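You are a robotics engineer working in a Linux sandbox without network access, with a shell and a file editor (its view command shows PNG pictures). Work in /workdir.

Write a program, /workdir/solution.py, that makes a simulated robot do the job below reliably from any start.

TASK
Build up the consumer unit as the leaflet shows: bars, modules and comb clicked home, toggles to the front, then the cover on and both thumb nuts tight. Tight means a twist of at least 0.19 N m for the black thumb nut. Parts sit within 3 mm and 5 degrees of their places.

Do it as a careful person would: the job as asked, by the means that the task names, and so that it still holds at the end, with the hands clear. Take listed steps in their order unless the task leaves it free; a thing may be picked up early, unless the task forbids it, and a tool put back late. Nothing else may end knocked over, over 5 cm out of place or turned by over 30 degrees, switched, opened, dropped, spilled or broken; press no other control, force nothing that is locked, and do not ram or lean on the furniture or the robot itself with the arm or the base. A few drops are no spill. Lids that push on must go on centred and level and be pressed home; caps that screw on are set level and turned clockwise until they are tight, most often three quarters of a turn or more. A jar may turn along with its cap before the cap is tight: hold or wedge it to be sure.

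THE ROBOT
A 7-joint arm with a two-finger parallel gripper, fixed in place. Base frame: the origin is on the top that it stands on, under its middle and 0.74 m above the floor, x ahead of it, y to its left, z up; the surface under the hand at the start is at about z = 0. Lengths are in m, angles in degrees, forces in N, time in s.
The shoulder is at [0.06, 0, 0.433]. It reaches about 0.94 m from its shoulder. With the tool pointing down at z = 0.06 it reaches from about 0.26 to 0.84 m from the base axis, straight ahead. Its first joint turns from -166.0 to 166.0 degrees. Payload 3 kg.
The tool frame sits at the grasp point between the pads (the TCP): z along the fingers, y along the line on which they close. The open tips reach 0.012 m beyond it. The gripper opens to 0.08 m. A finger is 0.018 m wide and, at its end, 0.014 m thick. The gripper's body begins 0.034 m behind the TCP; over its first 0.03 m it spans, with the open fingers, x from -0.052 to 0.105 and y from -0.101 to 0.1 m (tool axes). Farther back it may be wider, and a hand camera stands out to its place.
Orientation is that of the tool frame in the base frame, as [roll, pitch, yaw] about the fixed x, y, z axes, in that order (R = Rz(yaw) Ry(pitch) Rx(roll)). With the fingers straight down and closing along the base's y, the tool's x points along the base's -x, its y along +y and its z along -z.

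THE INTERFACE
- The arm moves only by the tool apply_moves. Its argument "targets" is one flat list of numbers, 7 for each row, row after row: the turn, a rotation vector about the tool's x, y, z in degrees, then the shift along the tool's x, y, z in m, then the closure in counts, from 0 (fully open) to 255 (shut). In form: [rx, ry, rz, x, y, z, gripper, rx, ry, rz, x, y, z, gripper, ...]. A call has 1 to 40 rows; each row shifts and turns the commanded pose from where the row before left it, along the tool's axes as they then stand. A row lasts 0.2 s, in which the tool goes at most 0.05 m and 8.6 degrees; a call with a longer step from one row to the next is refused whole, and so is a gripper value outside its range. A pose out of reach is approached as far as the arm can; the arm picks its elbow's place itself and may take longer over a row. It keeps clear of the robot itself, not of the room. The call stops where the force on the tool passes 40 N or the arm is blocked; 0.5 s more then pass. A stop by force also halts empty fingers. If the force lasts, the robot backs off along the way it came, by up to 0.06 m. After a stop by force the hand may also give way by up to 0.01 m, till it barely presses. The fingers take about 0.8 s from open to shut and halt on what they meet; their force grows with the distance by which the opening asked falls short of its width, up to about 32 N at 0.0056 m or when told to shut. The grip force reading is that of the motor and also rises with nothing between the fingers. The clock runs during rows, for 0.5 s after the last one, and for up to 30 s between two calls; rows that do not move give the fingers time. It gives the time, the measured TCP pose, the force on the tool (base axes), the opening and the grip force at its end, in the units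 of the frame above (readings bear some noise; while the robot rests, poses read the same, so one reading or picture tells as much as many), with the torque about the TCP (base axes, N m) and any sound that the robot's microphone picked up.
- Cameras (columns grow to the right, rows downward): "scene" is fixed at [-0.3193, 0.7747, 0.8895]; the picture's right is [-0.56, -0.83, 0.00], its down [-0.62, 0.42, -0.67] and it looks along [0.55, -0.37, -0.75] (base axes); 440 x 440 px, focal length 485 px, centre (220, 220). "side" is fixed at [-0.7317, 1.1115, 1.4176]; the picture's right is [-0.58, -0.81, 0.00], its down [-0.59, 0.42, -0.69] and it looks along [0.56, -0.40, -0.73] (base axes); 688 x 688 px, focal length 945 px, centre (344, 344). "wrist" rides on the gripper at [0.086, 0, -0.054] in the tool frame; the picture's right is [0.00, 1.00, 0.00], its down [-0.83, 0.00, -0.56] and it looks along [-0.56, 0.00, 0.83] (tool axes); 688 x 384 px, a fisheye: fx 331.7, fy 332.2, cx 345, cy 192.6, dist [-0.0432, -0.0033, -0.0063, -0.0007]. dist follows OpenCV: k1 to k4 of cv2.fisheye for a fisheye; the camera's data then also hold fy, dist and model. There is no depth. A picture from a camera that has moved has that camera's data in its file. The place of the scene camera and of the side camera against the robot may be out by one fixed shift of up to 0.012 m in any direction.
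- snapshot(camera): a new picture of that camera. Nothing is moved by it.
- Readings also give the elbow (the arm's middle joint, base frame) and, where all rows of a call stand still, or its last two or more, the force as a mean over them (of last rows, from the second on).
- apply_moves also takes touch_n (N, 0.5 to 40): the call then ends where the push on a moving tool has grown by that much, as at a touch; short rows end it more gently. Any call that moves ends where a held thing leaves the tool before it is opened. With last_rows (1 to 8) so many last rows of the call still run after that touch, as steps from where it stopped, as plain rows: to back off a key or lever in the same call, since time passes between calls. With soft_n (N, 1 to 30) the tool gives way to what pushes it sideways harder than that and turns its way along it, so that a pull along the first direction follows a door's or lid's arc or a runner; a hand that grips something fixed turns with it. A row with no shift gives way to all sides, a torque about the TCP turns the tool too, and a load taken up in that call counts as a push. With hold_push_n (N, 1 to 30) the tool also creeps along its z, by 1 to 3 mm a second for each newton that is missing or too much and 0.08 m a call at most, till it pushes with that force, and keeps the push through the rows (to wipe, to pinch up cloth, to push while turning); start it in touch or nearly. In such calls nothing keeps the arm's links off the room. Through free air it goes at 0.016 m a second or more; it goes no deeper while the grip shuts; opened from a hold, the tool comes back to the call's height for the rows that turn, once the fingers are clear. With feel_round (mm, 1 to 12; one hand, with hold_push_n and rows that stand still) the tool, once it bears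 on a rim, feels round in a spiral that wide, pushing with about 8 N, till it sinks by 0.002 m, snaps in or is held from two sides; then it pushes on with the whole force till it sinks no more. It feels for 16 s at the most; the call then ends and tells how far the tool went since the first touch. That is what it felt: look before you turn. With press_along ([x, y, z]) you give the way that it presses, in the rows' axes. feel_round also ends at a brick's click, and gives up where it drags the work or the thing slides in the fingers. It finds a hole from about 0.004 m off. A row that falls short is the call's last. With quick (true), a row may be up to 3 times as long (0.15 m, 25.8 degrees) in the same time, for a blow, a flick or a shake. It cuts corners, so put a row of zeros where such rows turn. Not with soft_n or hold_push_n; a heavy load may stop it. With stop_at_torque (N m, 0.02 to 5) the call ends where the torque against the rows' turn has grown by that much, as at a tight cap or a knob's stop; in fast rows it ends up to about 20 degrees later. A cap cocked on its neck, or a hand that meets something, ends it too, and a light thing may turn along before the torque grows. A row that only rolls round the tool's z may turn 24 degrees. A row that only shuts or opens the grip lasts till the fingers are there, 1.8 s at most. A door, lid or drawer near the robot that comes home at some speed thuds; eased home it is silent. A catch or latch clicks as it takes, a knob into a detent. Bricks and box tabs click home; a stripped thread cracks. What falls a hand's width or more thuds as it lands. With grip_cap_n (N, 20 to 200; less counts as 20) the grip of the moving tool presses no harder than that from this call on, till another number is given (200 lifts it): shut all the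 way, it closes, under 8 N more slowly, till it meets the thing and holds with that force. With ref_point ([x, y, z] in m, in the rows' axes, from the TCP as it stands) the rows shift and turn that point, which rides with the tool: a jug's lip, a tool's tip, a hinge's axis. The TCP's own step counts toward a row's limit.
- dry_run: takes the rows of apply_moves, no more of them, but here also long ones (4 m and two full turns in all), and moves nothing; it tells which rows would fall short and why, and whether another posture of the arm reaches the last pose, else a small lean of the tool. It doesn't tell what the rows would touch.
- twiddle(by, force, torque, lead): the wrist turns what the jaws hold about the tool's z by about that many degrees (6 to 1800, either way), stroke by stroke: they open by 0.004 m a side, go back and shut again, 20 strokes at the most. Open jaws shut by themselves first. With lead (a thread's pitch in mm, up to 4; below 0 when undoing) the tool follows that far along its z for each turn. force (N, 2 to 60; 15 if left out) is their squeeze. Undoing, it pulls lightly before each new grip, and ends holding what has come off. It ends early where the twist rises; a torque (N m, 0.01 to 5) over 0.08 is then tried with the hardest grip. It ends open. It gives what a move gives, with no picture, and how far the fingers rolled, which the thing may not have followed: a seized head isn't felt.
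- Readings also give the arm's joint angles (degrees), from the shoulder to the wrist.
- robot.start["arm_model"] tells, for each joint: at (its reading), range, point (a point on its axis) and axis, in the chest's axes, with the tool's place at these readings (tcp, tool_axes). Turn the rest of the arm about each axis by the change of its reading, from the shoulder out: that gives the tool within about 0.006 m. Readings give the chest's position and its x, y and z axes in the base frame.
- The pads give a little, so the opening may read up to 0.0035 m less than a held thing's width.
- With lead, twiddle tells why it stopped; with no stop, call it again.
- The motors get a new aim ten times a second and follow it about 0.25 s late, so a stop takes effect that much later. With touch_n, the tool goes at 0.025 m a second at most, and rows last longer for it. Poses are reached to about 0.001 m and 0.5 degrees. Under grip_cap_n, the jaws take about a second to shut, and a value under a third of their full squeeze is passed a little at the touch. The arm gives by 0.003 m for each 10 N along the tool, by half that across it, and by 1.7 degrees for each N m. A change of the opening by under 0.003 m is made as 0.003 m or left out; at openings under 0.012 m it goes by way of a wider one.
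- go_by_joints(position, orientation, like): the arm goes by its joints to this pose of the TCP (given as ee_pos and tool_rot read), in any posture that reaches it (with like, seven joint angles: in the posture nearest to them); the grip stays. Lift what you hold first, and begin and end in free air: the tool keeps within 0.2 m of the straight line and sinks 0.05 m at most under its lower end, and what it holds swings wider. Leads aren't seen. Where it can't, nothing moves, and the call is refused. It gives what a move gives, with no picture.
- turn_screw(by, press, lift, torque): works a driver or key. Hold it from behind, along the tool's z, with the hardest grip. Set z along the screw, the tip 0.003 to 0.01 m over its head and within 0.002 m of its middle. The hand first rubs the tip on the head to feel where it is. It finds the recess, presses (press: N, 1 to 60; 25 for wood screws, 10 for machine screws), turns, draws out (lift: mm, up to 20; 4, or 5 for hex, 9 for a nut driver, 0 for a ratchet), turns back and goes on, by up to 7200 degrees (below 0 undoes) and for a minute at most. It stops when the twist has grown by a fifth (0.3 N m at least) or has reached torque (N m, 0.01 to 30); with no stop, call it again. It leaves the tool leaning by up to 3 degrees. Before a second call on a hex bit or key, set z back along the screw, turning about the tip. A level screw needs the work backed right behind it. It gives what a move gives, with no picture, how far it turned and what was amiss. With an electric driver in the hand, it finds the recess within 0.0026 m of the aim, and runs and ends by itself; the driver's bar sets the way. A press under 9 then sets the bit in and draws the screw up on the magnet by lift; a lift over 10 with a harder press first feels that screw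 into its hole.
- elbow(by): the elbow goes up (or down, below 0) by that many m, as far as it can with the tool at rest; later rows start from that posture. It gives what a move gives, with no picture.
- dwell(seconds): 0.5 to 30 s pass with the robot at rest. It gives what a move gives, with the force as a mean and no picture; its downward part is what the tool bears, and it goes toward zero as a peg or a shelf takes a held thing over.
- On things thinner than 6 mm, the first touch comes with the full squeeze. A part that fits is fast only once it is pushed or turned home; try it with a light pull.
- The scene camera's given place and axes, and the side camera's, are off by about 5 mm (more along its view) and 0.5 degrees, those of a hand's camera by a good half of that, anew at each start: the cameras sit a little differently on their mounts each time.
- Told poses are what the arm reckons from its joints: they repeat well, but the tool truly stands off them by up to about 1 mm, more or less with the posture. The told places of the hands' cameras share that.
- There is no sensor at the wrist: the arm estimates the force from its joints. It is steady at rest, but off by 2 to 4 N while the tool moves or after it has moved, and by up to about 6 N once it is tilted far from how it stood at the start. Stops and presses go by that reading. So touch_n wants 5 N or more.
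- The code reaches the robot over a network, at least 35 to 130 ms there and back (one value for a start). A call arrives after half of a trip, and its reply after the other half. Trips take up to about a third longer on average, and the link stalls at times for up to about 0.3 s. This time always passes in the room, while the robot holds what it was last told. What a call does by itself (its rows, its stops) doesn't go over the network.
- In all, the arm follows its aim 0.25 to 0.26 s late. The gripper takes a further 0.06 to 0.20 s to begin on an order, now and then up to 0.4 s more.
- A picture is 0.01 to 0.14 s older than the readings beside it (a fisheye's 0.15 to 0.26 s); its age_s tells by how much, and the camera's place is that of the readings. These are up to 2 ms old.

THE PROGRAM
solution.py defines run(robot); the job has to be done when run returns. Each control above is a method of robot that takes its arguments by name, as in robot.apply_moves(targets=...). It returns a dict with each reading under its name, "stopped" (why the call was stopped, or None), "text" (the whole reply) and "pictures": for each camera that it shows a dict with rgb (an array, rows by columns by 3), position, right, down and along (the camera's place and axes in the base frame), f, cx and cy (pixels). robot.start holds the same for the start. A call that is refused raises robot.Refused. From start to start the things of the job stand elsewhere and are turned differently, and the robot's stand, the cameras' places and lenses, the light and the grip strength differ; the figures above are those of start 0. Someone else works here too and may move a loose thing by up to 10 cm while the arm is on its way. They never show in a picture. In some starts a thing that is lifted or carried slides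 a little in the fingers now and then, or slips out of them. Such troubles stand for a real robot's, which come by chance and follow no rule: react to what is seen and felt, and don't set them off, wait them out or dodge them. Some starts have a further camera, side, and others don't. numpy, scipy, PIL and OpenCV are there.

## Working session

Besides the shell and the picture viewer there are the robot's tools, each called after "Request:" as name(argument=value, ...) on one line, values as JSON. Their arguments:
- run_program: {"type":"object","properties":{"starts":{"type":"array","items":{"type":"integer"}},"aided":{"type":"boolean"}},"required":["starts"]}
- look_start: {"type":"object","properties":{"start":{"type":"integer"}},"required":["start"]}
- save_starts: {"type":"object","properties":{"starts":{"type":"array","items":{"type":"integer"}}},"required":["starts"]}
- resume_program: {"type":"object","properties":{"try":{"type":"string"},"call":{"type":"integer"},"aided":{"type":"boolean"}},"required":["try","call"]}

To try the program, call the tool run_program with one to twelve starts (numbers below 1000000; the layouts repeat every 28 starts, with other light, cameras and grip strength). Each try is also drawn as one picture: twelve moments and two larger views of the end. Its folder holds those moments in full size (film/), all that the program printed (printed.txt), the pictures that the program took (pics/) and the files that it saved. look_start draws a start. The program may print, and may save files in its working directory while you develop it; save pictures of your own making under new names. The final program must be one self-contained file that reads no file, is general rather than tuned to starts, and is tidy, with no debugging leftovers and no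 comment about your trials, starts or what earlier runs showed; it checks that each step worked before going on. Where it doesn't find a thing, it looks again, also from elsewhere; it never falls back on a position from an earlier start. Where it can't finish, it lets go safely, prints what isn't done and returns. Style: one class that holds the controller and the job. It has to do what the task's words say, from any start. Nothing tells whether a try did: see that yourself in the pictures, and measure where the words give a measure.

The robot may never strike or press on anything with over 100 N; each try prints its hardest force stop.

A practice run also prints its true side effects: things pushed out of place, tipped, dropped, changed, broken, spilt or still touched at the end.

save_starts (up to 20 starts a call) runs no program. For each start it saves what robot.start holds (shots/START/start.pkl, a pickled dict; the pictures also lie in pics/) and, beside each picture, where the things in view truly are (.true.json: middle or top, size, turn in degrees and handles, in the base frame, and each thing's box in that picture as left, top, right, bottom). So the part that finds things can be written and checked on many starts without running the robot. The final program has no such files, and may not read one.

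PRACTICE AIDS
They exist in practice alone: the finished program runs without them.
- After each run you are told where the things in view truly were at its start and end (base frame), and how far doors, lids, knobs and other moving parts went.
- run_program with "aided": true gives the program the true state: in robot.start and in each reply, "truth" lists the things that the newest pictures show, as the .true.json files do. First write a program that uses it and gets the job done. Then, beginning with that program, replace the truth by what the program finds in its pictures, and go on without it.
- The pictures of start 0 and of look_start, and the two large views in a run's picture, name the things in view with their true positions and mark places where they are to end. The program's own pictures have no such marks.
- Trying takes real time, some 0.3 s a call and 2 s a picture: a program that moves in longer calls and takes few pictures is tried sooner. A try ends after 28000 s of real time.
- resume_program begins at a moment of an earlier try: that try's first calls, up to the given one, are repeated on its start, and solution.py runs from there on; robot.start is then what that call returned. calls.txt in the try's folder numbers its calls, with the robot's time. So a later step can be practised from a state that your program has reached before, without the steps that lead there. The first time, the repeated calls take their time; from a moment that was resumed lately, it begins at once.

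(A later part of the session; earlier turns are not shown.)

View /workdir/runs/053_start38144/film.png

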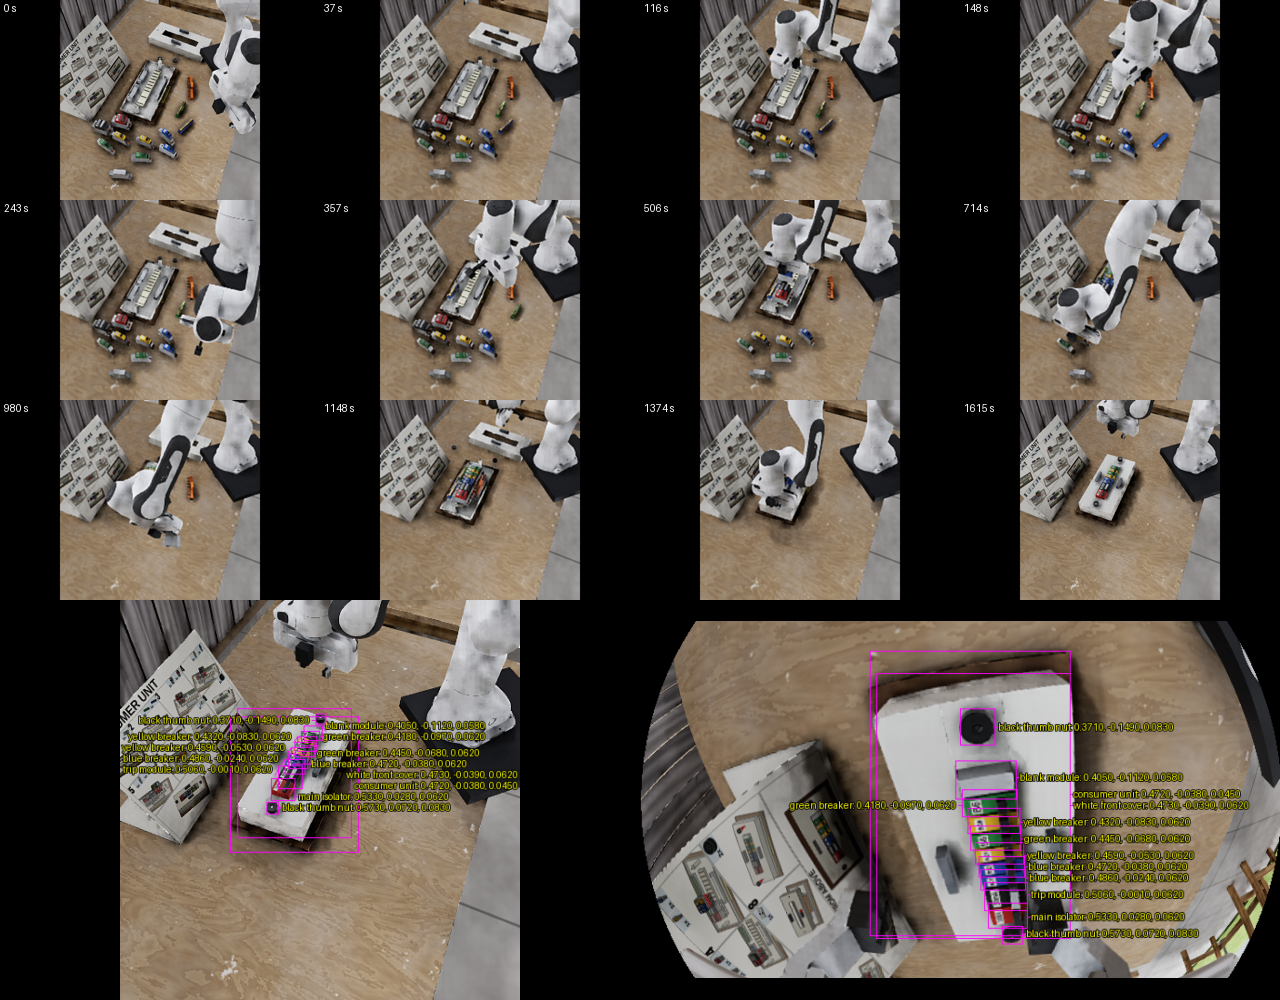

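```bash
cd /workdir && cmp solution.py /tmp/final_052.py && echo "solution.py is the tested file"; grep -n "^import\|^from\|^class " solution.py
```

```text
solution.py is the tested file
7:from contextlib import suppress
8:from functools import lru_cache
9:from itertools import islice, product
10:from types import SimpleNamespace as Record
12:import cv2
13:import numpy as np
14:from numpy.linalg import inv, norm
15:from scipy.spatial.transform import Rotation
902:class Stuck(RuntimeError):
906:class Blocked(RuntimeError):
910:class Job:
```

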